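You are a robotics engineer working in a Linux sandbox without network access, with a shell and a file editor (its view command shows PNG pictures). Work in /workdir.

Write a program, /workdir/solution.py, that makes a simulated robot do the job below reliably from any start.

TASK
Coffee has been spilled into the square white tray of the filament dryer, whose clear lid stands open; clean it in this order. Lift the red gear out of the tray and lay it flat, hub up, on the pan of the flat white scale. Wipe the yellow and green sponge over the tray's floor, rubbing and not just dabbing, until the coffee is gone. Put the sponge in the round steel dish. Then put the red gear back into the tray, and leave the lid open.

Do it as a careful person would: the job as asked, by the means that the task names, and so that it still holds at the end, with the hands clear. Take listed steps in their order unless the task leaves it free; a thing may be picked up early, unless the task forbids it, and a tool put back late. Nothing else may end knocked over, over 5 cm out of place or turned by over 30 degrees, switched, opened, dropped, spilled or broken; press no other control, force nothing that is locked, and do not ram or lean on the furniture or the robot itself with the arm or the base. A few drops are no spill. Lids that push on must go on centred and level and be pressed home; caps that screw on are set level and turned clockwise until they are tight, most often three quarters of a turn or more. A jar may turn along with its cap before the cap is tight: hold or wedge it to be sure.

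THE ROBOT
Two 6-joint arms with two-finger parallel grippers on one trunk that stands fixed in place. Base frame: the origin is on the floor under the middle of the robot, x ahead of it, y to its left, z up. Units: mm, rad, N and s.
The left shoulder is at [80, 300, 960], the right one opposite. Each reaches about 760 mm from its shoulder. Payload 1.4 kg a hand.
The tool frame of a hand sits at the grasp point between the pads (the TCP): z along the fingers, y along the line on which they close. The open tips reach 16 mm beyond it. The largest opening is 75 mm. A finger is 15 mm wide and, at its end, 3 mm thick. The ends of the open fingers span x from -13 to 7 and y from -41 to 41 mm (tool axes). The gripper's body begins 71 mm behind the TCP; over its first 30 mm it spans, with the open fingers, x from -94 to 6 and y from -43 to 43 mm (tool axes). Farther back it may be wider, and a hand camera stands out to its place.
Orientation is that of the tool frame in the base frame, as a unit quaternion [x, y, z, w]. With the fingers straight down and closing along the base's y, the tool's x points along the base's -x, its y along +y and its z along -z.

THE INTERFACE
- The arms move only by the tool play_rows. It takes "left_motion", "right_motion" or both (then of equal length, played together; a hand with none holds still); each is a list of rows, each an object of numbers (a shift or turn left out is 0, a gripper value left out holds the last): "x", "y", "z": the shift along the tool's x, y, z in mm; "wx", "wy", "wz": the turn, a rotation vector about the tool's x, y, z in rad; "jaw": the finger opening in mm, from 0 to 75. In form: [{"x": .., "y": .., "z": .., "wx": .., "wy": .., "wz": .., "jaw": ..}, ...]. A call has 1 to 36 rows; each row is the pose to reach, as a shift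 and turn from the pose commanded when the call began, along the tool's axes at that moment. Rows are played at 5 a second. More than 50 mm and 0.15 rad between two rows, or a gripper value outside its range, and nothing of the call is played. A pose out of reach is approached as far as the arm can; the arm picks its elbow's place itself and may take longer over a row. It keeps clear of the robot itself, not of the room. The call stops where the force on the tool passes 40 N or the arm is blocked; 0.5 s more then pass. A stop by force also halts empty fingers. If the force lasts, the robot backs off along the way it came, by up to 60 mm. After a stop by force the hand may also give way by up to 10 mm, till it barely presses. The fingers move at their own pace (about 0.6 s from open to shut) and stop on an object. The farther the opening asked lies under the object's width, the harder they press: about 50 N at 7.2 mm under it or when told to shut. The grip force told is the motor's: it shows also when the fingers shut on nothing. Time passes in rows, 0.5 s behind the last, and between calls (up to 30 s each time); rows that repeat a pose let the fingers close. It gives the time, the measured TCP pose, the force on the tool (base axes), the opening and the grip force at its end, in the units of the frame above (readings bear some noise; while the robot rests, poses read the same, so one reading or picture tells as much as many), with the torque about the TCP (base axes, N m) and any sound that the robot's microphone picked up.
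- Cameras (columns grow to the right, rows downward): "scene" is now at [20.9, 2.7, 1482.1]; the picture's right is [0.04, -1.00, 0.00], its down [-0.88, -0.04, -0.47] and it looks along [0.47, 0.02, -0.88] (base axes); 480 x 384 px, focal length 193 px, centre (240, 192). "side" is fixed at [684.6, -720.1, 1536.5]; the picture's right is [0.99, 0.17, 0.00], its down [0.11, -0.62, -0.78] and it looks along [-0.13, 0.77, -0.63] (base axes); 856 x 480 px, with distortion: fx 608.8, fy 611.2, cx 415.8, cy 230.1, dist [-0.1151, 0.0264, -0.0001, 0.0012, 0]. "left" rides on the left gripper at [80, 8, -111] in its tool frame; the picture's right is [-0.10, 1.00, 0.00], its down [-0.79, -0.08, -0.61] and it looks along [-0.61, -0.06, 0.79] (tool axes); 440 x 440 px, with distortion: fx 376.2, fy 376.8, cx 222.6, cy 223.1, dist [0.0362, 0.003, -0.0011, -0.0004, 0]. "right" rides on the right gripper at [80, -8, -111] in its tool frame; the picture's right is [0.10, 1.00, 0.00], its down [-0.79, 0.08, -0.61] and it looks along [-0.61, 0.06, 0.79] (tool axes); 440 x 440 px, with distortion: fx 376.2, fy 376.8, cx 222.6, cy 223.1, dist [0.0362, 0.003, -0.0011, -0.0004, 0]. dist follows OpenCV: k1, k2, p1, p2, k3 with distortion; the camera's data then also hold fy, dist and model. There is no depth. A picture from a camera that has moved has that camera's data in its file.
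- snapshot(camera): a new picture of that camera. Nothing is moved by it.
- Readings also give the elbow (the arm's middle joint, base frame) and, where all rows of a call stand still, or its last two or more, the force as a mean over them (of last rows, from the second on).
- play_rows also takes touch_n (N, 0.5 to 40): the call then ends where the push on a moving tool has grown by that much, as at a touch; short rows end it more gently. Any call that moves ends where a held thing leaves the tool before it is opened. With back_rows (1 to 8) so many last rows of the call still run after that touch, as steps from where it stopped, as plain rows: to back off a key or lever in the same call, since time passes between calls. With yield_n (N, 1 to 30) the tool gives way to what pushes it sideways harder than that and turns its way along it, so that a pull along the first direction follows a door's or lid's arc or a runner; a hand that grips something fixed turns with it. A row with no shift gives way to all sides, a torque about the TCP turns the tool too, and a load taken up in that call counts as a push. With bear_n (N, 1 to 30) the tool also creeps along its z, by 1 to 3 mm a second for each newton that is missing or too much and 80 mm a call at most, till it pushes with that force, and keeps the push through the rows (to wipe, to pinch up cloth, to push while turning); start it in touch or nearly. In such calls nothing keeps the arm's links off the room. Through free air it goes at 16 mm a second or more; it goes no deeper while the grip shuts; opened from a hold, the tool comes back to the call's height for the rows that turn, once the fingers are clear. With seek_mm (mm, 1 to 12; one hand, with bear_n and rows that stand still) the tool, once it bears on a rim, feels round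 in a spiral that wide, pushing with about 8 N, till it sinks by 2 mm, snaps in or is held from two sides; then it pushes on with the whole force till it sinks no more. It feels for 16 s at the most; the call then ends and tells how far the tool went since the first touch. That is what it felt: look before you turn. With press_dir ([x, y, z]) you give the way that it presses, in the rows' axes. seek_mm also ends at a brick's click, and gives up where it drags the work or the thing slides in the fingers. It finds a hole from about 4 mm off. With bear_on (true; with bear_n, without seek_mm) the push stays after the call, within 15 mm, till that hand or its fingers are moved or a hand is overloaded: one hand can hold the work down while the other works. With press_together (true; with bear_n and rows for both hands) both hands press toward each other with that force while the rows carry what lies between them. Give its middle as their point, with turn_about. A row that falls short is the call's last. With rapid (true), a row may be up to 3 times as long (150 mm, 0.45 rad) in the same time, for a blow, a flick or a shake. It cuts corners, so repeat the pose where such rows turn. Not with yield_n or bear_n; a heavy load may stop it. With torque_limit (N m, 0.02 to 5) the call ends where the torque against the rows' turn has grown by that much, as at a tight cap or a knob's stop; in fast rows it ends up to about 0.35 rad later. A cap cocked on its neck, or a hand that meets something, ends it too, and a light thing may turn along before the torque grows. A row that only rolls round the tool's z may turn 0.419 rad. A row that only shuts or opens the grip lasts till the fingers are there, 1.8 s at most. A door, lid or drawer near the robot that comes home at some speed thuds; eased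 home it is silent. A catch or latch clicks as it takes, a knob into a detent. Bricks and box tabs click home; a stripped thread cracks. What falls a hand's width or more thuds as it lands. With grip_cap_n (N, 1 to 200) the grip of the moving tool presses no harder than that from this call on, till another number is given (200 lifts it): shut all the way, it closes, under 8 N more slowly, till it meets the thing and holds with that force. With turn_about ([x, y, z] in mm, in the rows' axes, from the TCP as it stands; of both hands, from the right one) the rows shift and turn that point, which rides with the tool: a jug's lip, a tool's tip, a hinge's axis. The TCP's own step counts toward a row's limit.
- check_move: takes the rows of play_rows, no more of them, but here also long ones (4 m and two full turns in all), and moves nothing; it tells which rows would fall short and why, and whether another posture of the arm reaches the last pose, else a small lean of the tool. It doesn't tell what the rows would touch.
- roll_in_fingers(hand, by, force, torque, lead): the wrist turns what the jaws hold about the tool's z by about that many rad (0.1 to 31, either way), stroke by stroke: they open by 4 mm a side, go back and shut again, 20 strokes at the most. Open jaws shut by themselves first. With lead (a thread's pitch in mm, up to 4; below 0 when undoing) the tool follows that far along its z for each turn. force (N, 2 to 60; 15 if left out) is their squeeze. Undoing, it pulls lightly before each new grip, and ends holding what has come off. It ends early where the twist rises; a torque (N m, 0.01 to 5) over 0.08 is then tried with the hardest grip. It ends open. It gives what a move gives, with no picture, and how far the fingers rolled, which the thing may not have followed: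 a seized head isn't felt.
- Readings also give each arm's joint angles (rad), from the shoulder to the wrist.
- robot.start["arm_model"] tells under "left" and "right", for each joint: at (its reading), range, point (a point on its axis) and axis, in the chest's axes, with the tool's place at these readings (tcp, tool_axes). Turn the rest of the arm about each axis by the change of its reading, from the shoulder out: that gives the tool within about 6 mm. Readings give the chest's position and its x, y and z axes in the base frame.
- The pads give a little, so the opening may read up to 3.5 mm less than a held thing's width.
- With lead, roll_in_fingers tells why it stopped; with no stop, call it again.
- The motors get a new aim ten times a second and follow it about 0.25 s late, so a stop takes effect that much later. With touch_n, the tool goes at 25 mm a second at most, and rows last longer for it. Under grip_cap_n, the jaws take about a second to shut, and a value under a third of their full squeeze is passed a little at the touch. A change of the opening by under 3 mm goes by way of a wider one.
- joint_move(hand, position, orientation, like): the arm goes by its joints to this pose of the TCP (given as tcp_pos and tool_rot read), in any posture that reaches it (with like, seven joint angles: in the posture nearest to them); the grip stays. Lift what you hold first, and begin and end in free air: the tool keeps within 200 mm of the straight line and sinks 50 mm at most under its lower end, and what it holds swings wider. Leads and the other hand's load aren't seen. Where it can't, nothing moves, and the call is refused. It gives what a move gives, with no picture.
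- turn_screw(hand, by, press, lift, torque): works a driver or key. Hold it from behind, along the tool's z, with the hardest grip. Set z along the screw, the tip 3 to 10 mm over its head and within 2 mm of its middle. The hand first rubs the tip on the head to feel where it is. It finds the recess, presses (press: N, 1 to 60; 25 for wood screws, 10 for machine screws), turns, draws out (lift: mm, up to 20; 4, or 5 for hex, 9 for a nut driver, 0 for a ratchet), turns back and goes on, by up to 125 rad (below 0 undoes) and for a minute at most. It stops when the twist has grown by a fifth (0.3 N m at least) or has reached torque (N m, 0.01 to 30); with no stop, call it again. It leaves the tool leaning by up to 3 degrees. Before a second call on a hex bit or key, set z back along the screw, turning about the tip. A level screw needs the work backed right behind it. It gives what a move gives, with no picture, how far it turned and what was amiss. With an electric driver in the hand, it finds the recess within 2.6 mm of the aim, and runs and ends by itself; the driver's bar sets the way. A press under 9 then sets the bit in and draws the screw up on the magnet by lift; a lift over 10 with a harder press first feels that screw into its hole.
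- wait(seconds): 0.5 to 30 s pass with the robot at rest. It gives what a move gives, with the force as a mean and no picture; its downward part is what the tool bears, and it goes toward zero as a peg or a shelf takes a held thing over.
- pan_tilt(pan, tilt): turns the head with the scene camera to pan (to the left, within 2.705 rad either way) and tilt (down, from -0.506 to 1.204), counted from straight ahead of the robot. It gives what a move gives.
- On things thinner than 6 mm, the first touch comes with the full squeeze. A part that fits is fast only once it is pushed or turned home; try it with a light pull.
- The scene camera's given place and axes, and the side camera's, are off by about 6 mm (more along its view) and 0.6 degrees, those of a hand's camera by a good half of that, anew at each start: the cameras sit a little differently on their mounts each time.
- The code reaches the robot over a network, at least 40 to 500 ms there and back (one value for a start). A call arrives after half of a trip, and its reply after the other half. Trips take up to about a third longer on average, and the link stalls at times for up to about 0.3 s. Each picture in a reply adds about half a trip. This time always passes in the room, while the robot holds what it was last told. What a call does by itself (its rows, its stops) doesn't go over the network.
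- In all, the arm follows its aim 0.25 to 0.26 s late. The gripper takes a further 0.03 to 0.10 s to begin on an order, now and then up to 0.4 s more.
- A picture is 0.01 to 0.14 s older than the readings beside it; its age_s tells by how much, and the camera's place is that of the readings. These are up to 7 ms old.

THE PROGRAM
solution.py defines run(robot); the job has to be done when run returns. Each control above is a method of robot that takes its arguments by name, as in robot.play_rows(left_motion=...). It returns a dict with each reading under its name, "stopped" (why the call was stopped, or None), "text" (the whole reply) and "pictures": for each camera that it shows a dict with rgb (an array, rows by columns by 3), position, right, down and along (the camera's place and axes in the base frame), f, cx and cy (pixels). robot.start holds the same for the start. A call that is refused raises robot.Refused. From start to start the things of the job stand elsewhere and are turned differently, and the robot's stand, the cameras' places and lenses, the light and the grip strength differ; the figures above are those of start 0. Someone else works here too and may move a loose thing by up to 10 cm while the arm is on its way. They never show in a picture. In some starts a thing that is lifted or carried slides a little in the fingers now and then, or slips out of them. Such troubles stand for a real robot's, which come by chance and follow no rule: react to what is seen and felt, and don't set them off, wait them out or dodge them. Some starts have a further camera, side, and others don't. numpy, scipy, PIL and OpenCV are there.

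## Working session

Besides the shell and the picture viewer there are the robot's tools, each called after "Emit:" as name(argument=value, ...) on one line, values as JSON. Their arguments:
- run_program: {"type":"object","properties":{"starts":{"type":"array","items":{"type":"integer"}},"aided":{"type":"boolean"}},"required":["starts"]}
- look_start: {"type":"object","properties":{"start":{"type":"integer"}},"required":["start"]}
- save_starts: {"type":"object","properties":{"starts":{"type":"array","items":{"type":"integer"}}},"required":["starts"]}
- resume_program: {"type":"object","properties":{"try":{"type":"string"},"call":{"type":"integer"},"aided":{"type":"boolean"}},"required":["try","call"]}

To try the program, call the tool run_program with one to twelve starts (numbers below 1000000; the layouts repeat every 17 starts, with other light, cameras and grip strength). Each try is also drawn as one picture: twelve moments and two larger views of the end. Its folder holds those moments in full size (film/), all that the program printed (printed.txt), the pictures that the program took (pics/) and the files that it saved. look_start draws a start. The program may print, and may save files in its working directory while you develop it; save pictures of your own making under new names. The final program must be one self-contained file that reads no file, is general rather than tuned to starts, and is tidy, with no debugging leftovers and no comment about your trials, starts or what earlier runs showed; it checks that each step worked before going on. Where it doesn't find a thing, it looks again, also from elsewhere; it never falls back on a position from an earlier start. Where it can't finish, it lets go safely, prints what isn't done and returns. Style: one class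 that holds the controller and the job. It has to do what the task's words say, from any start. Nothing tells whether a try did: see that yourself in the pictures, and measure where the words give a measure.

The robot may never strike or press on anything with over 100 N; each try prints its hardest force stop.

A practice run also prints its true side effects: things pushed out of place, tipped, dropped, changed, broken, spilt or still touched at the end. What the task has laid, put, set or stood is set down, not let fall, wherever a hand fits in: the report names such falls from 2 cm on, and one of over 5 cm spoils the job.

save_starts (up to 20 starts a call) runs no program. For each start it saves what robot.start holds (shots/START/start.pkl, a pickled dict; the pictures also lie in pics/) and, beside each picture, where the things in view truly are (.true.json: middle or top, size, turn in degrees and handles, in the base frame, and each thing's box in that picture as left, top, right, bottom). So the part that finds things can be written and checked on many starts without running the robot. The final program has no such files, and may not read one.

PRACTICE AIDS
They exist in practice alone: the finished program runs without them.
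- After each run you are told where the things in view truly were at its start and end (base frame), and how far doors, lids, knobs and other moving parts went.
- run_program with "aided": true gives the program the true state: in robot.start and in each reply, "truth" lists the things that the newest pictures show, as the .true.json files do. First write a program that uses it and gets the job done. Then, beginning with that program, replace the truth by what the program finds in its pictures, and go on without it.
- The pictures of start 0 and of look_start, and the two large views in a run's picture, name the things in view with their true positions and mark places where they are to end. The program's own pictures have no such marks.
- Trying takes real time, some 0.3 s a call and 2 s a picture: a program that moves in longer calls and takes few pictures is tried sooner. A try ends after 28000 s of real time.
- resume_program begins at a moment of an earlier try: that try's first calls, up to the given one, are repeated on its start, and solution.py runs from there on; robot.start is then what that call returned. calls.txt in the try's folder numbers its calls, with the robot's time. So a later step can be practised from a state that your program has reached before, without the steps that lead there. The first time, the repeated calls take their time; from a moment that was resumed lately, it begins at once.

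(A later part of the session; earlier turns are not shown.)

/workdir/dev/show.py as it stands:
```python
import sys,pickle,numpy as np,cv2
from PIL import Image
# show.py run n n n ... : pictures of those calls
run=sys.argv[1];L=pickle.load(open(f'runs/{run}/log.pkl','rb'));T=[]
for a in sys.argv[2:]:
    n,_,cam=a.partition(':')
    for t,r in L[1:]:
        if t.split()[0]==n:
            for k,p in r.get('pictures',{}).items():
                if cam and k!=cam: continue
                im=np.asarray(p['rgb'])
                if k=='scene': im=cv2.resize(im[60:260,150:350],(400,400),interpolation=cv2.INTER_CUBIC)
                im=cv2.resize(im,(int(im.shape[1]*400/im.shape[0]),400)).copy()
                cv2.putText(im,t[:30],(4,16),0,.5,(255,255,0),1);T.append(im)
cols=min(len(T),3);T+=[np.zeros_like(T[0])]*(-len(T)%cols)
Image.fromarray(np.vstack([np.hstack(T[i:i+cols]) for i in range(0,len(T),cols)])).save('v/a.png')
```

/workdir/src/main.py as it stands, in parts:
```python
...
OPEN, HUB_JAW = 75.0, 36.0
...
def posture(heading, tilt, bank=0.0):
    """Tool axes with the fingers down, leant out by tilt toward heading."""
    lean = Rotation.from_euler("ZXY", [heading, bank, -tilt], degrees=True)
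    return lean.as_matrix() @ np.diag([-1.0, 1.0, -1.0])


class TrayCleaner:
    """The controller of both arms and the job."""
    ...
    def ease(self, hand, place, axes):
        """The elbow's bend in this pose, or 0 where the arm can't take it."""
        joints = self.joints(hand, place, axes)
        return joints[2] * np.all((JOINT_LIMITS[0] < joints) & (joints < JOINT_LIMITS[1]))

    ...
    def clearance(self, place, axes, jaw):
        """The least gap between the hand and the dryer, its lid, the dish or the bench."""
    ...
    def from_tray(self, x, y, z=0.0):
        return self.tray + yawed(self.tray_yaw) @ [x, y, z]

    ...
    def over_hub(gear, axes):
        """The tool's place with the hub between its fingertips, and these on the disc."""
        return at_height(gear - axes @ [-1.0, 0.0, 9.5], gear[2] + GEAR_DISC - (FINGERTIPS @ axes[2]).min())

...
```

```bash
cd /workdir; cat runs/024_start30021/printed.txt; grep -n '####' runs/024_start30021/log.txt; awk '/####/{k++} k==1' runs/024_start30021/log.txt | cut -c1-170 | head -150
```

```text
(42, 45) ok calls 85 tries 3 at [50. 40.]
(-57, -42) ok calls 24 tries 1 at [-45. -39.]
(32, 57) ok calls 23 tries 1 at [45. 52.]
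(5, -40) ok calls 23 tries 1 at [ 21. -34.]
(-57, 57) ok calls 24 tries 1 at [-43.  59.]
(45, 5) ok calls 23 tries 1 at [58.  7.]
(-57, 10) ok calls 23 tries 1 at [-45.   9.]
None ok calls 27 tries 1 at [-197.  -40.]
31:#### [42,45]
149:#### [-57,-42]
182:#### [32,57]
214:#### [5,-40]
246:#### [-57,57]
279:#### [45,5]
311:#### [-57,10]
343:#### None
#### [42,45]
19 snap scene find<nearest
    find gear [608.5,94.7,809.]
    best_pose 92.21 [602.4,98.2,834.2] head -30.00 tilt 42.00 gap 11.45 bend 1.22
20 25.8s l take_gear<put_gear to [589.,106.,890.] d 371.00 err [-0.6,-0.3,-2.8] 0.50 F [-5.,2.6,0.5] jaw 36.00 0.10 bend 1.22 
21 snap left follow_gear<take_gear
    measure [607.2,93.4,814.9] [-0.5,0.3,-0.] 0.54 tool [31.7,-1.,68.9]
22 27.9s l take_gear<put_gear to [601.,97.,864.] d 28.00 err [-0.3,1.8,-0.9] 0.50 F [-3.5,2.6,0.3] jaw 36.00 0.00 bend 1.18 
23 snap left follow_gear<take_gear
    measure None
24 29.6s l take_gear<put_gear to [601.,97.,850.] d 13.00 err [-0.7,-0.2,-0.8] 0.40 F [1.7,0.9,1.2] jaw 36.00 0.10 bend 1.20 
25 snap left follow_gear<take_gear
    measure None
26 31.6s l take_gear<put_gear to [601.,97.,840.] d 9.00 err [0.5,-0.3,1.] 0.40 F [0.6,-0.3,2.4] jaw 36.00 0.00 bend 1.21 
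27 33.0s l bear_down<take_gear to [602.,97.,841.] d 0.00 err [-6.8,2.8,-11.1] 2.40 F [-2.4,1.6,1.9] jaw 36.00 0.00 bend 1.21 
28 snap left follow_gear<take_gear
    measure None
29 35.0s l take_gear<put_gear to [601.,97.,852.] d 23.00 err [2.5,1.7,-0.1] 0.40 F [4.,-1.7,-2.7] jaw 36.00 0.00 bend 1.19 
30 snap left follow_gear<take_gear
    measure None
31 37.1s l take_gear<put_gear to [601.,97.,840.] d 12.00 err [-0.4,-1.3,1.9] 0.20 F [0.4,0.1,2.4] jaw 36.00 0.00 bend 1.21 
32 38.5s l bear_down<take_gear to [601.,96.,842.] d 0.00 err [-7.7,2.8,-10.7] 2.20 F [0.6,0.6,1.9] jaw 36.00 0.10 bend 1.23 
33 snap left follow_gear<take_gear
    measure None
34 40.5s l take_gear<put_gear to [601.,97.,852.] d 22.00 err [-1.2,0.3,-1.2] 0.60 F [0.2,-1.2,-2.4] jaw 36.00 0.20 bend 1.20 
35 snap left follow_gear<take_gear
    measure None
36 42.4s l take_gear<put_gear to [601.,97.,840.] d 11.00 err [-0.1,-0.1,1.] 0.20 F [-0.2,-0.6,1.7] jaw 36.00 0.10 bend 1.21 
37 43.8s l bear_down<take_gear to [601.,97.,841.] d 0.00 err [-7.4,3.6,-10.6] 2.30 F [-2.1,1.2,1.6] jaw 36.00 0.20 bend 1.23 
38 snap left follow_gear<take_gear
    measure None
39 45.8s l take_gear<put_gear to [601.,97.,852.] d 23.00 err [-0.6,0.7,-0.7] 0.50 F [2.2,-1.3,-1.6] jaw 36.00 0.00 bend 1.20 
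40 snap left follow_gear<take_gear
    measure None
41 47.8s l take_gear<put_gear to [601.,97.,840.] d 11.00 err [-1.,-1.,0.] 0.30 F [-1.8,0.6,1.8] jaw 36.00 0.00 bend 1.22 
42 49.2s l bear_down<take_gear to [600.,96.,840.] d 0.00 err [-6.1,2.3,-9.8] 2.10 F [-1.1,0.8,0.2] jaw 36.00 0.00 bend 1.22 
43 snap left follow_gear<take_gear
    measure None
44 51.1s l take_gear<put_gear to [601.,97.,852.] d 23.00 err [-0.1,0.9,-0.1] 0.50 F [-1.6,-0.8,-2.5] jaw 36.00 0.00 bend 1.19 
45 52.5s l relax<let_go to [601.,98.,852.] d 0.00 err [-0.4,-0.3,0.3] 0.30 F [-0.7,1.5,-1.6] jaw 36.00 0.10 bend 1.19 
    grip 46 36.00 36.00 0.00 [600.6,97.5,852.6] 
47 55.4s l rise<park to [601.,97.,890.] d 38.00 err [0.7,-0.6,-1.2] 0.20 F [-0.2,-0.6,-2.4] jaw 36.00 0.00 bend 1.10 
48 58.4s l park<let_go to [297.,327.,950.] d 387.00 err [-0.5,-1.2,3.5] 0.20 F [3.1,-1.5,1.2] jaw 36.00 0.00 bend 1.69 
49 snap scene find<nearest
    find gear [556.6,50.8,809.]
    best_pose 92.74 [551.4,56.,834.] head -45.00 tilt 44.00 gap 10.25 bend 1.43
50 62.1s l take_gear<put_gear to [538.,69.,890.] d 359.00 err [-1.2,-1.1,-1.9] 0.50 F [-4.6,2.9,0.] jaw 36.00 0.10 bend 1.43 
51 snap left follow_gear<take_gear
    measure [563.,41.8,808.4] [0.2,0.3,-0.] 0.42 tool [28.6,0.1,83.2]
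52 64.5s l take_gear<put_gear to [558.,47.,857.] d 43.00 err [0.9,-0.7,1.7] 0.40 F [-3.,1.6,0.7] jaw 36.00 0.10 bend 1.32 
53 snap left follow_gear<take_gear
    measure None
54 66.3s l take_gear<put_gear to [558.,47.,843.] d 16.00 err [0.3,1.1,1.8] 0.20 F [-0.2,0.,2.] jaw 36.00 0.10 bend 1.36 
55 snap left follow_gear<take_gear
    measure None
56 68.3s l take_gear<put_gear to [558.,47.,833.] d 12.00 err [1.9,-2.2,7.3] 0.80 F [-1.9,1.4,2.9] jaw 36.00 0.10 bend 1.36 
57 69.7s l bear_down<take_gear to [560.,45.,841.] d 0.00 err [-0.4,-0.3,-0.2] 0.10 F [-0.6,2.2,2.4] jaw 36.00 0.10 bend 1.36 
58 snap left follow_gear<take_gear
    measure None
59 71.2s l take_gear<put_gear to [558.,47.,845.] d 6.00 err [0.4,-0.2,-2.3] 0.20 F [0.1,-0.4,-2.7] jaw 36.00 0.10 bend 1.35 
60 snap left follow_gear<take_gear
    measure None
61 73.2s l take_gear<put_gear to [558.,47.,833.] d 10.00 err [3.6,-1.4,7.3] 1.00 F [-0.3,0.2,2.7] jaw 36.00 0.10 bend 1.36 
62 74.6s l bear_down<take_gear to [561.,46.,841.] d 0.00 err [-0.2,0.2,-0.4] 0.20 F [-2.1,0.6,2.7] jaw 36.00 0.10 bend 1.36 
63 snap left follow_gear<take_gear
    measure None
64 76.2s l take_gear<put_gear to [558.,47.,845.] d 6.00 err [1.,-1.3,-0.7] 0.30 F [1.2,0.1,-2.4] jaw 36.00 0.10 bend 1.35 
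65 snap left follow_gear<take_gear
    measure None
66 78.2s l take_gear<put_gear to [558.,47.,833.] d 11.00 err [2.5,-0.9,7.4] 0.80 F [-1.5,-0.6,2.2] jaw 36.00 0.10 bend 1.36 
67 79.5s l bear_down<take_gear to [560.,46.,841.] d 0.00 err [0.2,0.3,-0.3] 0.00 F [0.9,-0.8,3.6] jaw 36.00 0.00 bend 1.36 
68 snap left follow_gear<take_gear
    measure None
69 81.1s l take_gear<put_gear to [558.,47.,845.] d 6.00 err [-1.4,-0.5,-2.4] 0.30 F [0.2,-0.1,-2.4] jaw 36.00 0.10 bend 1.36 
70 snap left follow_gear<take_gear
    measure None
71 83.1s l take_gear<put_gear to [558.,47.,833.] d 10.00 err [2.3,-0.3,7.1] 0.50 F [-3.6,0.9,3.7] jaw 36.00 0.10 bend 1.36 
72 84.5s l bear_down<take_gear to [560.,47.,840.] d 0.00 err [-0.1,0.4,-0.3] 0.10 F [-2.2,0.7,4.5] jaw 36.00 0.30 bend 1.36 
73 snap left follow_gear<take_gear
    measure None
74 86.0s l take_gear<put_gear to [558.,47.,845.] d 6.00 err [-1.3,-0.1,-0.] 0.20 F [1.2,-0.2,-2.2] jaw 36.00 0.00 bend 1.36 
75 87.5s l relax<let_go to [556.,47.,845.] d 0.00 err [-0.1,-0.4,0.1] 0.10 F [1.7,0.1,-2.2] jaw 36.00 0.00 bend 1.36 
    grip 76 36.00 36.00 0.00 [556.5,46.5,845.6] 
77 90.4s l rise<park to [556.,46.,890.] d 45.00 err [0.3,0.3,-0.6] 0.10 F [0.1,0.3,-2.1] jaw 36.00 0.00 bend 1.28 
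78 93.4s l park<let_go to [297.,327.,950.] d 387.00 err [0.1,-1.4,3.6] 0.30 F [3.3,-0.9,0.2] jaw 36.00 0.10 bend 1.69 
79 snap scene find<nearest
    find gear [561.8,49.9,809.]
    best_pose 92.21 [555.6,53.4,834.2] head -30.00 tilt 42.00 gap 10.14 bend 1.38
80 97.1s l take_gear<put_gear to [543.,61.,890.] d 367.00 err [-1.1,0.8,-1.7] 0.50 F [-4.9,3.1,-0.2] jaw 36.00 0.00 bend 1.37 
81 snap left follow_gear<take_gear
    measure [559.4,45.8,814.9] [0.1,0.1,0.] 0.53 tool [31.4,-4.5,70.7]
82 99.1s l take_gear<put_gear to [553.,49.,864.] d 30.00 err [0.4,2.,-0.4] 0.80 F [-4.6,2.6,-0.4] jaw 36.00 0.00 bend 1.32 
83 snap left follow_gear<take_gear
    measure [571.7,35.8,808.7] [0.4,0.1,0.] 0.43 tool [18.7,-4.4,56.9]
84 100.9s l take_gear<put_gear to [553.,49.,850.] d 14.00 err [0.7,-0.8,-0.9] 0.40 F [0.6,0.2,0.9] jaw 36.00 0.10 bend 1.35 
85 snap left follow_gear<take_gear
    measure None
86 102.9s l take_gear<put_gear to [553.,49.,840.] d 9.00 err [0.8,1.1,1.9] 0.40 F [-0.1,-2.,1.5] jaw 36.00 0.00 bend 1.36 
87 104.3s l bear_down<take_gear to [554.,50.,842.] d 0.00 err [-0.4,0.9,-1.] 0.30 F [-3.2,1.8,2.9] jaw 36.00 0.10 bend 1.36 
88 snap left follow_gear<take_gear
    measure None
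    grip 89 0 14.20 29.30 [553.,51.,841.1] 
90 108.3s l rise<carry to [553.,51.,893.] d 52.00 err [-0.3,1.6,-2.6] 0.80 F [0.3,0.1,-2.3] jaw 14.20 29.30 bend 1.25 
91 110.3s l carry<lay_gear to [666.,40.,893.] d 114.00 err [-5.4,0.6,-11.3] 2.00 F [-4.9,2.5,-1.8] jaw 14.20 29.50 bend 0.54 
92 111.7s l carry<lay_gear to [666.,40.,893.] d 13.00 err [5.1,-2.3,16.4] 1.40 F [5.7,-3.1,-0.6] jaw 14.20 28.90 bend 0.47 
93 113.1s l carry<lay_gear to [666.,40.,893.] d 17.00 err [-0.2,-0.2,-1.9] 0.70 F [8.3,-4.2,2.] jaw 14.20 29.70 bend 0.51 
94 snap left set_down<lay_gear
95 115.1s l set_down<lay_gear to [666.,40.,851.] d 40.00 err [1.2,-0.5,4.9] 0.50 F [-2.6,0.1,1.9] jaw 14.20 28.50 bend 0.50 
96 117.0s l touch_down<set_down to [666.,40.,827.] d 29.00 err [5.4,-2.4,15.9] 1.70 F [0.8,-1.5,3.8] jaw 14.20 29.60 bend 0.40 
97 118.5s l relax<touch_down to [671.,37.,843.] d 0.00 err [1.4,-0.9,1.2] 0.50 F [4.3,-2.,2.] jaw 14.20 29.10 bend 0.40 
98 snap left set_down<lay_gear
99 snap scene set_down<lay_gear
    set_down True rest 9.10
    grip 100 36.00 35.20 0.00 [675.6,36.,844.2] 
101 121.9s l rise<park to [676.,36.,890.] d 46.00 err [0.,0.9,-5.7] 0.70 F [0.4,-0.3,-1.5] jaw 35.20 0.10 bend 0.50 
102 125.3s l park<let_go to [297.,327.,950.] d 482.00 err [-0.8,-1.2,1.7] 0.20 F [2.4,-0.6,0.8] jaw 35.20 0.00 bend 1.70 
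103 snap scene find<nearest
    find gear [674.5,25.2,809.]
```

```bash
cd /workdir; python dev/show.py 024_start30021 21 23 25 51 53 55 58 81 88
```

```text
(no output)
```

View /workdir/v/a.png

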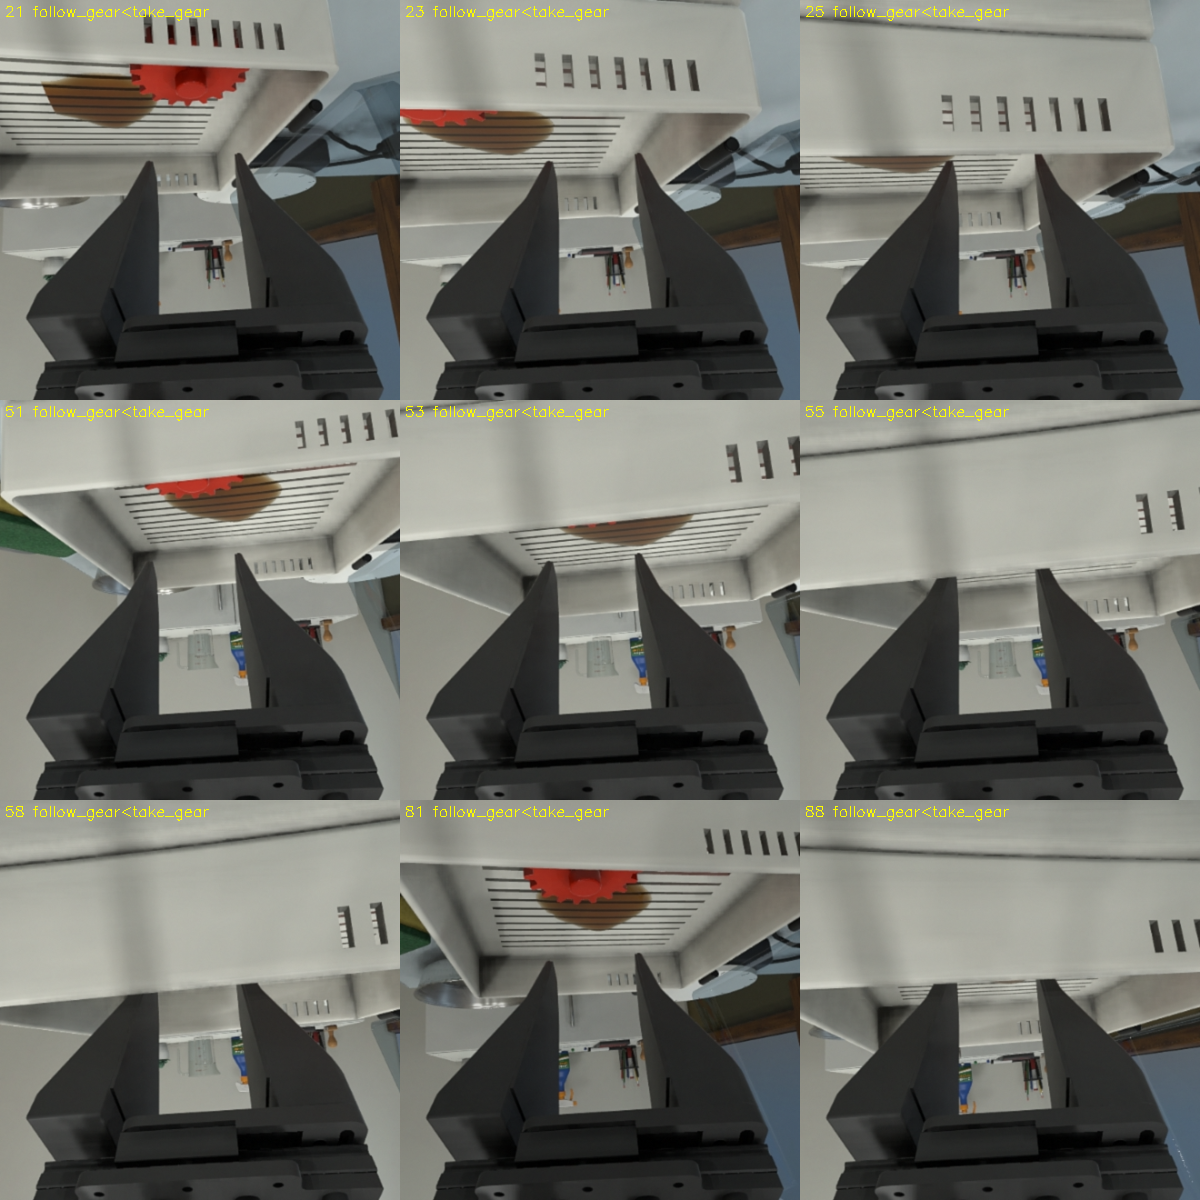

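```bash
cd /workdir; cat dev/cover.py; cat runs/024_start30028/printed.txt; awk '/####/{k++} k>=1' runs/024_start30028/log.txt | cut -c1-170 | head -60
```

```text
import sys,pickle;sys.path[:0]=['dev','src']
from geo import truth
from main import *
seen=set()
for s in range(17):
    T=truth(s);r=pickle.load(open(f'shots/{s}/start.pkl','rb'))
    c=TrayCleaner(SimpleNamespace(start=r))
    c.tray=np.array(T['dryer chamber']['top'],float);c.tray_yaw=-45.;c.pan=np.array(T['parts scale pan']['top'],float);c.pan_yaw=45.;c.dish=at_height(T['marble dish']['centre'],DISH_FLOOR)
    key=tuple(c.tray.round())
    if key in seen: continue
    seen.add(key)
    g0=at_height(T['printed gear']['centre'],TRAY_FLOOR);home=(g0+c.tray)/2
    print('layout',s,c.tray,'gear in tray',c.in_tray(g0).round(),'chest',r['chest position'])
    rows=[]
    for y in (60,45,20,-20,-60):
        row=''
        for x in (-60,-45,-20,20,60):
            c.gear=c.from_tray(x,y)
            try: A=c.gear_posture(c.pan);row+=' %2d/%2d/%.1f'%(np.degrees(np.arccos(-A[2,2])),min(c.clearance(c.over_hub(c.gear,A),A,HUB_JAW),99),c.ease('left',c.over_hub(c.gear,A),A))
            except RuntimeError: row+='  --  '
        row+='   |'
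        for x in (-100,0,80,120):
            p=c.pan+yawed(-45)@[x*.8,y*1.6,0];c.gear=at_height(p,c.level_at(p))
            try: A=c.gear_posture(home);row+=' %2d/%2d/%.1f'%(np.degrees(np.arccos(-A[2,2])),min(c.clearance(c.over_hub(c.gear,A),A,HUB_JAW),99),c.ease('left',c.over_hub(c.gear,A),A))
            except RuntimeError: row+='  --  '
        print(row)
(42, 45) ok calls 23 tries 1 at [45. 54.]
(-57, -42) the gear lies where the hand can't get at it calls 5 tries 1 at [45. 54.]
(32, 57) the gear lies where the hand can't get at it calls 5 tries 1 at [45. 54.]
(5, -40) the gear lies where the hand can't get at it calls 5 tries 1 at [45. 54.]
(-57, 57) the gear lies where the hand can't get at it calls 5 tries 1 at [45. 54.]
(45, 5) the gear lies where the hand can't get at it calls 5 tries 1 at [45. 54.]
(-57, 10) the gear lies where the hand can't get at it calls 5 tries 1 at [45. 54.]
None the gear lies where the hand can't get at it calls 6 tries 1 at [45. 54.]
#### [42,45]
19 snap scene find<nearest
    find gear [640.4,137.6,809.]
    best_pose 121.77 [633.2,141.4,832.8] head -28.00 tilt 52.00 gap 5.95 bend 1.17
20 32.3s l take_gear<put_gear to [603.,157.,890.] d 364.00 err [-0.6,0.2,-2.] 0.30 F [-5.2,1.6,1.6] jaw 35.80 0.10 bend 1.30 
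21 snap left follow_gear<take_gear
    measure None
22 35.3s l take_gear<put_gear to [633.,141.,857.] d 47.00 err [-0.7,1.5,-1.5] 0.70 F [-6.2,2.4,1.2] jaw 35.80 0.10 bend 1.13 
23 snap left follow_gear<take_gear
    measure None
24 37.6s l take_gear<put_gear to [633.,141.,843.] d 13.00 err [-0.1,-1.,0.9] 0.20 F [0.3,0.2,1.3] jaw 35.80 0.00 bend 1.15 
25 snap left follow_gear<take_gear
    measure None
26 40.1s l take_gear<put_gear to [633.,141.,833.] d 11.00 err [0.7,1.,1.3] 0.40 F [0.9,0.4,2.6] jaw 35.80 0.10 bend 1.15 
27 41.8s l bear_down<take_gear to [634.,142.,834.] d 0.00 err [-1.1,1.2,-3.2] 0.60 F [0.5,-0.2,2.4] jaw 35.80 0.10 bend 1.15 
28 snap left follow_gear<take_gear
    measure None
    grip 29 0 14.60 34.20 [632.8,143.5,830.9] 
30 46.5s l rise<carry to [633.,143.,889.] d 58.00 err [-0.9,1.1,-4.4] 1.00 F [-0.2,-0.7,-2.7] jaw 14.60 33.60 bend 1.05 
31 48.5s l carry<lay_gear to [692.,86.,889.] d 84.00 err [2.5,0.7,3.3] 0.20 F [4.4,-0.7,1.9] jaw 14.60 34.10 bend 0.46 
32 snap left set_down<lay_gear
33 51.0s l set_down<lay_gear to [692.,86.,847.] d 46.00 err [-0.2,0.1,-0.1] 0.30 F [-1.1,1.1,1.] jaw 14.60 33.70 bend 0.52 
34 53.0s l touch_down<set_down to [692.,86.,823.] d 24.00 err [3.1,-1.9,9.7] 0.90 F [-8.3,2.2,1.6] jaw 14.60 34.40 bend 0.42 
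35 54.6s l relax<touch_down to [695.,84.,833.] d 0.00 err [1.8,-1.1,0.4] 0.10 F [2.,-0.1,-0.3] jaw 14.60 34.10 bend 0.39 
36 snap left set_down<lay_gear
37 snap scene set_down<lay_gear
    set_down True rest 2.10
    grip 38 36.00 35.90 0.10 [696.9,82.4,832.8] 
39 59.3s l rise<park to [697.,82.,890.] d 57.00 err [0.6,-0.4,-4.8] 0.50 F [6.6,-2.3,-1.2] jaw 35.90 0.10 bend 0.50 
40 62.9s l park<let_go to [287.,323.,966.] d 483.00 err [0.9,0.,4.8] 0.40 F [2.7,-0.9,2.] jaw 35.90 0.00 bend 1.60 
41 snap scene find<nearest
    find gear [708.2,84.6,809.]
#### [-57,-42]
42 snap scene find<nearest
    find gear [708.2,84.5,809.]
    best_pose None
43 65.6s l relax<let_go to [288.,323.,971.] d 0.00 err [-2.8,-0.1,0.8] 0.80 F [0.7,-1.2,-1.3] jaw 35.90 0.00 bend 1.60 
    grip 44 36.00 35.90 0.10 [285.6,323.2,971.4] 
45 68.7s r relax<let_go to [318.,-340.,950.] d 0.00 err [-0.5,0.,0.1] 0.10 F [3.,-0.1,0.1] jaw 75.30 0.00 bend 1.57 
    grip 46 75.00 75.30 0.10 [317.5,-339.6,950.4] 
#### [32,57]
47 snap scene find<nearest
    find gear [708.2,84.5,809.]
    best_pose None
48 72.4s l relax<let_go to [286.,323.,972.] d 0.00 err [-2.1,0.1,2.1] 0.20 F [0.2,0.5,-0.7] jaw 35.90 0.00 bend 1.60 
    grip 49 36.00 35.90 0.00 [283.6,323.4,973.7] 
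50 75.5s r relax<let_go to [317.,-340.,950.] d 0.00 err [-0.5,0.1,0.8] 0.20 F [3.1,-0.8,0.2] jaw 75.30 0.10 bend 1.57 
    grip 51 75.00 75.30 0.00 [316.7,-339.6,951.2] 
#### [5,-40]
52 snap scene find<nearest
    find gear [708.2,84.5,809.]
    best_pose None
53 79.1s l relax<let_go to [284.,323.,974.] d 0.00 err [-1.3,0.3,0.9] 0.00 F [2.6,-0.2,-0.3] jaw 35.90 0.00 bend 1.60 
    grip 54 36.00 35.90 0.00 [282.3,323.8,974.6] 
55 82.1s r relax<let_go to [317.,-340.,951.] d 0.00 err [-0.3,-0.1,0.5] 0.10 F [2.7,-0.1,0.6] jaw 75.30 0.10 bend 1.57 
    grip 56 75.00 75.30 0.00 [316.3,-339.7,951.7] 
#### [-57,57]
57 snap scene find<nearest
    find gear [708.2,84.5,809.]
    best_pose None
```

```bash
cd /workdir; cat runs/024_start30012/printed.txt; awk '/####/{k++} k==2' runs/024_start30012/log.txt | cut -c1-170 | grep -v snap | head -100; cat runs/024_start30007/printed.txt
```

```text
(42, 45) ok calls 23 tries 1 at [48. 40.]
(-57, -42) ok calls 84 tries 3 at [-52. -41.]
(32, 57) ok calls 23 tries 1 at [37. 56.]
(5, -40) ok calls 25 tries 1 at [  6. -45.]
(-57, 57) ok calls 23 tries 1 at [-53.  58.]
(45, 5) ok calls 23 tries 1 at [43.  2.]
(-57, 10) ok calls 23 tries 1 at [-51.   4.]
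None ok calls 27 tries 1 at [-196.  -46.]
#### [-57,-42]
    find gear [630.,5.4,809.]
    best_pose 87.23 [624.8,10.6,834.] head -45.00 tilt 44.00 gap 12.25 bend 0.58
43 53.8s l take_gear<put_gear to [612.,24.,890.] d 447.00 err [0.8,-0.9,2.7] 0.30 F [-8.9,4.5,-0.8] jaw 35.80 0.00 bend 0.61 
    measure [636.1,6.9,812.] [0.,-0.2,0.] 0.88 tool [36.2,5.,77.6]
45 55.9s l take_gear<put_gear to [631.,12.,861.] d 38.00 err [0.7,-1.7,2.9] 0.40 F [-8.3,4.6,1.3] jaw 35.80 0.10 bend 0.52 
    measure [635.8,7.,812.4] [0.2,-0.1,-0.] 1.00 tool [33.3,0.2,39.7]
47 57.5s l take_gear<put_gear to [631.,12.,847.] d 17.00 err [0.5,1.7,-0.9] 0.30 F [-6.8,3.7,0.7] jaw 35.80 0.00 bend 0.50 
    measure [560.2,46.,811.9] [-0.1,-0.,-0.] 0.28 tool [76.3,-27.4,-26.3]
49 59.4s l take_gear<put_gear to [631.,12.,837.] d 9.00 err [2.3,-2.4,5.5] 0.70 F [-2.6,1.4,1.4] jaw 35.80 0.10 bend 0.48 
50 60.8s l bear_down<take_gear to [633.,10.,843.] d 0.00 err [-7.1,4.3,-14.7] 2.60 F [-4.4,2.2,0.8] jaw 35.80 0.10 bend 0.49 
    measure [558.8,44.2,811.6] [-0.1,-0.3,-0.] 0.38 tool [62.1,-26.,-33.7]
52 62.7s l take_gear<put_gear to [631.,12.,849.] d 22.00 err [-0.5,1.7,-8.4] 1.00 F [-1.2,-0.2,-2.2] jaw 35.80 0.10 bend 0.49 
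53 64.1s l take_gear<put_gear to [631.,12.,849.] d 9.00 err [-0.1,-1.1,-0.9] 0.50 F [-0.4,-0.5,-2.2] jaw 35.80 0.10 bend 0.47 
    measure [560.6,42.,811.6] [-0.2,0.,-0.] 0.29 tool [76.8,-27.8,-23.2]
55 66.0s l take_gear<put_gear to [631.,12.,837.] d 11.00 err [2.4,0.5,2.5] 0.30 F [-2.2,0.5,1.3] jaw 35.80 0.10 bend 0.48 
56 67.3s l bear_down<take_gear to [633.,13.,840.] d 0.00 err [-5.1,4.6,-12.] 2.60 F [-8.1,4.1,-0.7] jaw 35.80 0.10 bend 0.45 
    measure [559.1,47.6,812.1] [-0.,-0.4,-0.] 0.35 tool [63.1,-26.6,-34.8]
58 69.2s l take_gear<put_gear to [631.,12.,849.] d 22.00 err [-1.1,-0.9,-1.4] 0.50 F [2.6,-1.7,-1.8] jaw 35.80 0.10 bend 0.48 
    measure [560.5,42.6,811.8] [-0.2,-0.,-0.] 0.29 tool [76.1,-26.7,-23.3]
60 71.1s l take_gear<put_gear to [631.,12.,837.] d 11.00 err [1.4,1.3,2.] 0.20 F [-3.2,1.2,0.4] jaw 35.80 0.00 bend 0.47 
61 72.5s l bear_down<take_gear to [632.,14.,839.] d 0.00 err [-5.1,5.,-11.5] 2.70 F [0.5,-0.7,2.] jaw 35.80 0.00 bend 0.44 
    measure [561.,46.1,811.7] [0.2,0.1,0.] 0.38 tool [60.8,-26.4,-31.4]
63 74.4s l take_gear<put_gear to [631.,12.,849.] d 23.00 err [0.1,-0.5,-2.5] 0.80 F [3.4,-1.2,-1.4] jaw 35.80 0.10 bend 0.45 
    measure [559.5,43.7,812.6] [-0.2,-0.,-0.] 0.26 tool [76.4,-27.8,-25.8]
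65 76.3s l take_gear<put_gear to [631.,12.,837.] d 10.00 err [2.8,0.7,12.4] 0.40 F [-3.6,1.3,-0.6] jaw 35.80 0.10 bend 0.45 
66 77.7s l bear_down<take_gear to [633.,13.,850.] d 0.00 err [-6.9,5.5,-13.5] 3.10 F [-1.2,0.2,0.9] jaw 35.80 0.00 bend 0.43 
    measure [559.7,47.1,812.2] [-0.1,-0.4,-0.1] 0.33 tool [67.,-26.2,-26.5]
68 79.4s l take_gear<put_gear to [631.,12.,849.] d 15.00 err [-1.7,0.8,-4.8] 1.20 F [3.8,-1.4,-2.2] jaw 35.80 0.10 bend 0.47 
69 80.8s l relax<let_go to [629.,13.,845.] d 0.00 err [1.,-1.2,8.2] 0.40 F [3.1,-1.9,-0.8] jaw 35.80 0.10 bend 0.45 
    grip 70 36.00 35.80 0.10 [629.9,11.8,852.7] 
71 83.6s l rise<park to [630.,12.,890.] d 38.00 err [1.9,0.5,-0.3] 0.60 F [2.7,-0.9,-0.7] jaw 35.80 0.10 bend 0.47 
72 86.9s l park<let_go to [293.,330.,958.] d 469.00 err [1.2,-1.8,7.1] 0.10 F [4.8,0.,2.1] jaw 35.80 0.00 bend 1.63 
    find gear [552.2,41.9,809.]
    best_pose 28.01 [548.4,45.6,835.5] head -45.00 tilt 28.00 gap 35.65 bend 0.80
74 90.6s l take_gear<put_gear to [545.,49.,890.] d 383.00 err [0.5,0.5,2.9] 0.30 F [-10.2,4.1,-0.9] jaw 35.80 0.00 bend 0.65 
    measure [557.5,44.2,811.7] [0.3,0.3,0.] 0.96 tool [27.3,4.7,77.8]
76 92.7s l take_gear<put_gear to [554.,48.,862.] d 32.00 err [0.2,0.5,1.9] 0.20 F [-2.6,0.6,0.6] jaw 35.80 0.20 bend 0.67 
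    measure [558.8,47.3,812.1] [-0.2,0.3,-0.] 0.86 tool [20.4,2.6,47.9]
78 94.3s l take_gear<put_gear to [555.,51.,849.] d 16.00 err [-0.2,-0.,-0.8] 0.40 F [-7.9,3.3,0.3] jaw 35.80 0.00 bend 0.72 
    measure [558.1,47.5,811.9] [0.1,0.1,0.] 0.69 tool [12.4,-0.1,34.]
80 96.2s l take_gear<put_gear to [554.,51.,838.] d 9.00 err [0.7,-0.1,4.4] 0.10 F [4.6,-2.1,1.1] jaw 35.80 0.10 bend 0.74 
81 97.6s l bear_down<take_gear to [555.,51.,843.] d 0.00 err [-5.5,4.1,-6.] 2.00 F [-5.7,3.3,0.3] jaw 35.80 0.10 bend 0.74 
    measure [557.9,47.4,811.2] [-0.2,-0.,0.] 0.39 tool [0.8,0.5,28.1]
83 99.2s l take_gear<put_gear to [554.,51.,850.] d 14.00 err [0.9,-1.9,2.3] 0.30 F [3.8,-1.1,-1.1] jaw 35.80 0.10 bend 0.72 
    measure [557.6,45.3,813.] [-0.1,0.2,-0.] 0.71 tool [14.3,-1.1,36.5]
85 101.3s l take_gear<put_gear to [554.,49.,839.] d 13.00 err [-1.,0.1,0.9] 0.30 F [-2.8,0.4,1.] jaw 35.80 0.10 bend 0.75 
86 102.7s l bear_down<take_gear to [553.,49.,840.] d 0.00 err [-1.9,1.4,-3.4] 0.80 F [2.9,-1.5,2.5] jaw 35.80 0.70 bend 0.75 
    measure [556.5,45.8,811.7] [0.1,-0.,0.] 0.43 tool [4.9,0.6,25.8]
    grip 88 0 0.10 14.60 [550.5,51.3,836.6] 
89 106.3s l relax<let_go to [551.,51.,837.] d 0.00 err [-0.2,0.1,0.3] 0.20 F [-1.3,2.3,1.] jaw 0.10 14.40 bend 0.75 
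    grip 90 36.00 35.60 0.20 [550.8,51.4,837.] 
91 109.4s l rise<park to [551.,51.,890.] d 53.00 err [-0.4,0.5,-4.4] 0.50 F [-3.,1.4,-0.9] jaw 35.60 0.10 bend 0.56 
92 112.4s l park<let_go to [293.,330.,958.] d 386.00 err [-1.,1.1,3.6] 0.20 F [3.8,-0.2,1.6] jaw 35.60 0.10 bend 1.65 
    find gear [570.9,44.4,809.]
    best_pose 36.72 [567.1,48.2,835.5] head -45.00 tilt 28.00 gap 38.54 bend 0.63
94 116.2s l take_gear<put_gear to [564.,51.,890.] d 396.00 err [-0.6,0.2,0.9] 0.40 F [-7.3,3.5,-1.4] jaw 35.60 0.00 bend 0.49 
    measure [576.3,47.3,812.2] [-0.2,0.5,-0.] 1.00 tool [26.5,5.8,75.5]
96 118.1s l take_gear<put_gear to [573.,51.,863.] d 30.00 err [-0.1,-0.4,2.9] 0.30 F [-2.,0.,1.1] jaw 35.60 0.10 bend 0.51 
    measure [577.6,50.1,812.2] [0.2,0.2,-0.] 1.00 tool [22.,2.8,48.9]
98 119.8s l take_gear<put_gear to [574.,54.,849.] d 17.00 err [-1.1,-0.4,-3.4] 0.60 F [-4.6,0.9,-0.8] jaw 35.60 0.10 bend 0.52 
    measure [578.3,49.7,812.] [0.,0.4,-0.] 0.94 tool [9.5,1.3,32.6]
100 121.5s l take_gear<put_gear to [574.,54.,838.] d 7.00 err [1.9,-0.7,7.6] 0.40 F [2.6,-0.9,0.8] jaw 35.60 0.10 bend 0.53 
101 122.8s l bear_down<take_gear to [576.,53.,846.] d 0.00 err [-4.5,3.2,-8.6] 2.00 F [-2.4,1.3,0.9] jaw 35.60 0.00 bend 0.51 
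    measure [578.1,48.9,811.] [0.1,0.6,-0.] 0.81 tool [3.3,-0.5,27.9]
103 124.5s l take_gear<put_gear to [574.,53.,850.] d 13.00 err [-0.2,-1.2,-2.6] 0.40 F [6.3,-3.2,-0.2] jaw 35.60 0.10 bend 0.50 
    measure [577.1,47.1,812.9] [0.,0.2,0.] 0.96 tool [11.2,-1.,32.6]
105 126.2s l take_gear<put_gear to [573.,51.,839.] d 8.00 err [1.8,-0.6,3.2] 0.30 F [0.5,-0.6,0.7] jaw 35.60 0.00 bend 0.52 
106 127.6s l bear_down<take_gear to [575.,50.,843.] d 0.00 err [-4.6,3.3,-5.6] 1.60 F [-7.7,3.7,0.3] jaw 35.60 0.00 bend 0.52 
    measure [576.6,47.4,811.1] [0.2,0.6,0.] 0.83 tool [3.7,-0.1,27.]
108 129.2s l take_gear<put_gear to [573.,51.,850.] d 13.00 err [-0.6,2.,-1.8] 0.50 F [6.2,-2.5,-1.1] jaw 35.60 0.00 bend 0.52 
    measure [577.3,47.9,812.7] [0.,0.1,-0.] 0.93 tool [9.7,-0.,34.6]
110 131.1s l take_gear<put_gear to [574.,52.,839.] d 9.00 err [1.4,-1.4,5.1] 0.50 F [-5.6,2.5,-1.8] jaw 35.60 0.10 bend 0.53 
111 132.5s l bear_down<take_gear to [575.,50.,844.] d 0.00 err [-3.8,2.5,-6.9] 1.90 F [-7.,2.7,-0.2] jaw 35.60 0.00 bend 0.51 
    measure [576.2,47.2,811.2] [0.4,0.2,0.] 0.88 tool [4.9,-0.4,26.7]
    grip 113 0 14.70 34.10 [571.3,52.8,837.3] 
114 136.4s l rise<carry to [571.,53.,893.] d 56.00 err [0.2,0.3,4.5] 0.40 F [7.5,-3.9,0.4] jaw 14.70 33.90 bend 0.48 
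115 138.2s l carry<lay_gear to [493.,27.,893.] d 83.00 err [-0.5,1.4,-2.3] 0.20 F [6.5,-2.6,-0.5] jaw 14.70 34.00 bend 0.95 
117 140.0s l set_down<lay_gear to [493.,27.,851.] d 40.00 err [0.5,-0.5,1.8] 0.50 F [-0.9,0.8,1.8] jaw 14.70 34.10 bend 1.03 
118 142.0s l touch_down<set_down to [493.,27.,827.] d 26.00 err [4.9,-1.4,9.] 0.60 F [1.,-0.1,4.6] jaw 14.70 34.20 bend 1.06 
119 143.3s l relax<touch_down to [498.,26.,836.] d 0.00 err [0.4,0.4,0.5] 0.40 F [-6.1,2.4,0.8] jaw 14.70 34.50 bend 1.05 
    set_down True rest 1.51
    grip 122 36.00 35.70 0.00 [498.,26.,836.6] 
123 146.6s l rise<park to [498.,26.,890.] d 54.00 err [2.3,0.3,-2.7] 0.50 F [0.4,-0.1,-2.9] jaw 35.70 0.00 bend 0.89 
124 149.6s l park<let_go to [293.,330.,958.] d 374.00 err [-2.5,-1.5,1.5] 0.20 F [1.7,-0.3,0.4] jaw 35.70 0.10 bend 1.66 
    find gear [502.,18.2,809.]
(42, 45) ok calls 23 tries 1 at [46. 44.]
(-57, -42) ok calls 23 tries 1 at [-52. -44.]
(32, 57) ok calls 23 tries 1 at [37. 53.]
(5, -40) ok calls 23 tries 1 at [  8. -43.]
(-57, 57) ok calls 42 tries 2 at [-49.  55.]
(45, 5) ok calls 23 tries 1 at [49.  5.]
(-57, 10) ok calls 23 tries 1 at [-50.  12.]
None ok calls 42 tries 1 at [-207.  -43.]
```

```bash
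cd /workdir; cat > dev/far.py <<'E'
import sys,pickle;sys.path[:0]=['dev','src']
from main import *
S=pickle.load(open('runs/024_start30028/state.pkl','rb'));L=pickle.load(open('runs/024_start30028/log.pkl','rb'))
c=TrayCleaner(SimpleNamespace(start=L[0][1]));c.__dict__.update(S)
print(c.tray,c.tray_yaw,c.offset,c.pan)
for xy in ((45,54),(45,45),(60,60),(60,20),(60,-20),(60,-60),(20,60),(20,20),(-45,45),(-60,-60),(-45,-45)):
    c.gear=c.from_tray(*xy);out=[]
    for swing in range(-45,61,15):
        for tilt in range(12,70,2):
            for bank in (0,8):
                A=posture(c.tray_yaw+swing,tilt,bank);P=[c.over_hub(p,A) for p in (c.gear,c.pan)]
                b=min(c.ease('left',p,A) for p in P)
                if b: out.append((round(c.clearance(P[0],A,HUB_JAW),1),swing,tilt,bank,round(b,2)))
    out.sort(reverse=True);print(xy,out[:5])
E
python dev/far.py
cat > dev/seat.py <<'E'
import re,glob,sys,numpy as np
rows=[]
for run in sorted(sum((glob.glob('runs/'+a) for a in sys.argv[1:]),[])):
    try:T=open(run+'/log.txt').read().splitlines()
    except: continue
    head=None
    for i,l in enumerate(T):
        if l.startswith('    best_pose') and 'head' in l: head=float(l.split('head ')[1].split()[0]);tilt=float(l.split('tilt ')[1].split()[0]);first=True
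        if 'bear_down<take_gear' in l and ' to [' in l:
            v=lambda s,k:np.array(eval(s.split(k+' ')[1].split()[0]))
            aim=v(T[i-1],' to');e1=v(T[i-1],' err');e2=v(l,' err');a=np.array([np.cos(np.radians(head)),np.sin(np.radians(head)),0])
            e=e1+e2
            nxt=[x for x in T[i+1:i+5] if x.startswith('    grip')]
            rows.append((run[5:],tilt,first,e1@a,e1[2],e@a,e[2],float(l.split('bend ')[1].split()[0]),nxt[0].split()[3] if nxt else '-'));first=False
for r in rows:
    if r[6]>-6:print('%s t%2d %d  play %.1f %.1f  seat %.1f %.1f bend %.2f %s'%r)
A=np.array([r[3:8] for r in rows if r[6]>-6 and r[2]]);print(A.mean(0),A.std(0),len(A))
E
python dev/seat.py '023*' '024*'
```

```text
[638.35651785  75.54029427 809.        ] -43.0 {'left': array([-2.62420174,  3.25403002,  5.741976  ]), 'right': array([0., 0., 0.])} [467.08443991 188.26821633 778.        ]
(45, 54) [(np.float64(4.1), 45, 60, 8, np.float64(0.52)), (np.float64(3.9), 45, 62, 8, np.float64(0.61)), (np.float64(3.9), 45, 58, 8, np.float64(0.41)), (np.float64(3.7), 30, 54, 8, np.float64(0.46)), (np.float64(3.4), 45, 64, 8, np.float64(0.68))]
(45, 45) [(np.float64(3.7), 30, 54, 8, np.float64(0.51)), (np.float64(3.4), 60, 62, 0, np.float64(0.42)), (np.float64(3.4), 30, 68, 8, np.float64(0.98)), (np.float64(3.4), 30, 62, 0, np.float64(0.85)), (np.float64(3.4), 30, 60, 0, np.float64(0.79))]
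(60, 60) [(np.float64(11.6), 45, 68, 0, np.float64(0.71)), (np.float64(11.1), 45, 66, 0, np.float64(0.65)), (np.float64(10.3), 45, 64, 0, np.float64(0.58)), (np.float64(9.5), 45, 62, 0, np.float64(0.5)), (np.float64(7.9), 45, 68, 8, np.float64(0.62))]
(60, 20) [(np.float64(3.6), 15, 52, 8, np.float64(0.41)), (np.float64(3.3), 15, 54, 8, np.float64(0.53)), (np.float64(3.0), 30, 56, 8, np.float64(0.52)), (np.float64(2.7), 15, 54, 0, np.float64(0.49)), (np.float64(2.4), 0, 54, 8, np.float64(0.46))]
(60, -20) [(np.float64(5.5), 45, 54, 0, np.float64(0.44)), (np.float64(3.9), 30, 54, 0, np.float64(0.65)), (np.float64(3.7), 15, 50, 8, np.float64(0.5)), (np.float64(3.6), 15, 52, 8, np.float64(0.61)), (np.float64(3.5), 30, 52, 0, np.float64(0.55))]
(60, -60) [(np.float64(3.5), -15, 48, 8, np.float64(0.43)), (np.float64(3.3), 0, 48, 0, np.float64(0.45)), (np.float64(3.2), 0, 50, 0, np.float64(0.56)), (np.float64(3.2), -15, 52, 0, np.float64(0.4)), (np.float64(3.2), -15, 50, 8, np.float64(0.54))]
(20, 60) [(np.float64(9.6), 15, 50, 0, np.float64(0.54)), (np.float64(9.5), 15, 52, 0, np.float64(0.64)), (np.float64(9.5), 15, 48, 0, np.float64(0.42)), (np.float64(9.4), 15, 50, 8, np.float64(0.61)), (np.float64(9.4), 15, 48, 8, np.float64(0.51))]
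(20, 20) [(np.float64(25.4), 0, 44, 8, np.float64(0.49)), (np.float64(24.7), 0, 46, 0, np.float64(0.41)), (np.float64(23.7), 0, 46, 8, np.float64(0.59)), (np.float64(21.3), 0, 48, 0, np.float64(0.53)), (np.float64(20.4), 0, 48, 8, np.float64(0.68))]
(-45, 45) [(np.float64(21.6), 0, 32, 8, np.float64(0.5)), (np.float64(21.4), 15, 32, 8, np.float64(0.5)), (np.float64(20.2), 15, 34, 8, np.float64(0.62)), (np.float64(20.0), 0, 34, 8, np.float64(0.61)), (np.float64(19.3), 0, 36, 0, np.float64(0.5))]
(-60, -60) [(np.float64(7.8), -15, 26, 0, np.float64(0.65)), (np.float64(7.4), -15, 28, 0, np.float64(0.73)), (np.float64(7.4), -15, 24, 0, np.float64(0.55)), (np.float64(7.1), -15, 22, 0, np.float64(0.43)), (np.float64(6.8), -15, 30, 0, np.float64(0.8))]
(-45, -45) [(np.float64(20.1), 0, 30, 0, np.float64(0.71)), (np.float64(20.1), 0, 28, 0, np.float64(0.61)), (np.float64(20.1), 0, 26, 0, np.float64(0.49)), (np.float64(19.9), 0, 32, 0, np.float64(0.8)), (np.float64(19.6), 0, 34, 0, np.float64(0.88))]
023_start30021 t28 1  play -0.2 0.1  seat -2.6 -2.5 bend 0.67 14.60
023_start30021 t28 1  play 0.5 2.3  seat 0.4 2.0 bend 1.88 14.60
023_start30028 t36 1  play 0.2 -0.2  seat -0.2 -0.8 bend 0.56 14.60
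023_start30028 t38 1  play 1.8 0.7  seat 1.4 0.3 bend 1.84 14.70
023_start30044 t28 1  play 0.9 3.2  seat -1.0 -0.6 bend 0.59 14.60
023_start30044 t28 1  play -0.6 0.2  seat -1.6 -0.5 bend 1.81 15.00
023_start30045 t36 1  play 0.8 -0.5  seat 0.7 -1.2 bend 0.60 14.70
023_start30045 t38 1  play 0.1 0.7  seat -0.4 0.2 bend 1.82 15.00
023_start30048 t30 1  play 1.1 2.2  seat -1.5 -1.6 bend 0.65 14.60
023_start30048 t32 1  play 2.2 0.7  seat 1.7 0.4 bend 1.82 14.70
023_start30062 t36 1  play 1.0 2.0  seat -0.6 0.8 bend 0.52 14.50
023_start30062 t38 1  play 0.9 1.1  seat 0.3 0.7 bend 1.87 14.60
024_start30007 t24 1  play -0.6 0.0  seat -4.3 -2.9 bend 1.35 14.70
024_start30007 t26 1  play -0.2 -0.1  seat -1.4 -2.6 bend 0.82 14.40
024_start30007 t24 1  play -0.4 -0.7  seat -2.1 -2.7 bend 1.57 14.40
024_start30007 t24 1  play -0.1 0.1  seat -2.3 -2.4 bend 0.78 14.60
024_start30007 t12 1  play -0.3 -0.2  seat -5.3 -5.5 bend 0.84 36.40
024_start30007 t16 1  play -1.3 -2.5  seat -2.5 -4.8 bend 0.78 -
024_start30007 t16 0  play -0.2 0.6  seat -5.3 -5.8 bend 0.77 14.90
024_start30007 t22 1  play -0.4 -0.7  seat -3.2 -4.0 bend 1.32 14.70
024_start30007 t22 1  play -0.4 1.0  seat -4.9 -3.9 bend 0.73 14.80
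024_start30007 t12 1  play 0.1 0.9  seat -4.0 -3.6 bend 1.17 -
024_start30007 t12 0  play 0.6 1.8  seat -4.4 -3.5 bend 1.17 -
024_start30007 t12 0  play 0.6 0.8  seat -4.5 -4.9 bend 1.16 -
024_start30007 t12 0  play -0.2 -0.0  seat -3.4 -5.0 bend 1.16 14.70
024_start30012 t40 1  play 1.0 0.9  seat 0.2 -0.7 bend 1.26 14.70
024_start30012 t44 0  play 1.5 12.4  seat -7.3 -1.1 bend 0.43 -
024_start30012 t28 1  play 0.6 4.4  seat -6.2 -1.6 bend 0.74 -
024_start30012 t28 0  play -0.8 0.9  seat -3.1 -2.5 bend 0.75 0.10
024_start30012 t28 1  play 1.8 7.6  seat -3.6 -1.0 bend 0.51 -
024_start30012 t28 0  play 1.7 3.2  seat -3.9 -2.4 bend 0.52 -
024_start30012 t28 0  play 2.0 5.1  seat -2.5 -1.8 bend 0.51 14.70
024_start30012 t38 1  play 0.0 -0.4  seat -0.4 -1.7 bend 1.39 14.70
024_start30012 t40 1  play 0.7 1.2  seat -0.3 -0.7 bend 0.46 14.80
024_start30012 t28 1  play 0.4 1.5  seat -2.1 -0.9 bend 0.45 14.30
024_start30012 t36 1  play 0.2 1.9  seat -0.2 1.0 bend 1.11 14.70
024_start30012 t38 1  play -0.8 0.6  seat -0.5 -0.3 bend 0.49 14.70
024_start30012 t24 1  play 0.8 -0.0  seat 0.3 -1.2 bend 0.80 14.50
024_start30021 t44 1  play 2.9 7.3  seat 2.8 7.1 bend 1.36 -
024_start30021 t44 0  play 3.5 7.3  seat 3.3 6.9 bend 1.36 -
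024_start30021 t44 0  play 2.4 7.4  seat 2.3 7.1 bend 1.36 -
024_start30021 t44 0  play 1.8 7.1  seat 1.5 6.8 bend 1.36 -
024_start30021 t42 1  play 0.1 1.9  seat -0.7 0.9 bend 1.36 14.20
024_start30021 t46 1  play 0.6 2.0  seat -0.9 -0.4 bend 0.49 14.70
024_start30021 t42 1  play 0.6 2.0  seat -0.0 1.4 bend 1.37 14.50
024_start30021 t46 1  play 0.6 1.9  seat -0.4 0.9 bend 0.64 14.80
024_start30021 t34 1  play 1.7 0.3  seat 1.1 -1.8 bend 0.54 14.70
024_start30021 t40 1  play 0.5 1.2  seat 0.5 0.3 bend 1.11 14.80
024_start30021 t46 1  play 0.1 3.2  seat -3.0 -0.3 bend 0.52 14.90
024_start30021 t28 1  play -0.4 0.8  seat -2.2 -1.7 bend 0.82 14.90
024_start30028 t52 1  play 0.1 1.3  seat -1.4 -1.9 bend 1.15 14.60
[ 0.42139963  1.2475     -1.25994202 -0.945       1.014     ] [0.83825037 1.8881191  1.96104059 2.13142558 0.46766334] 40
```

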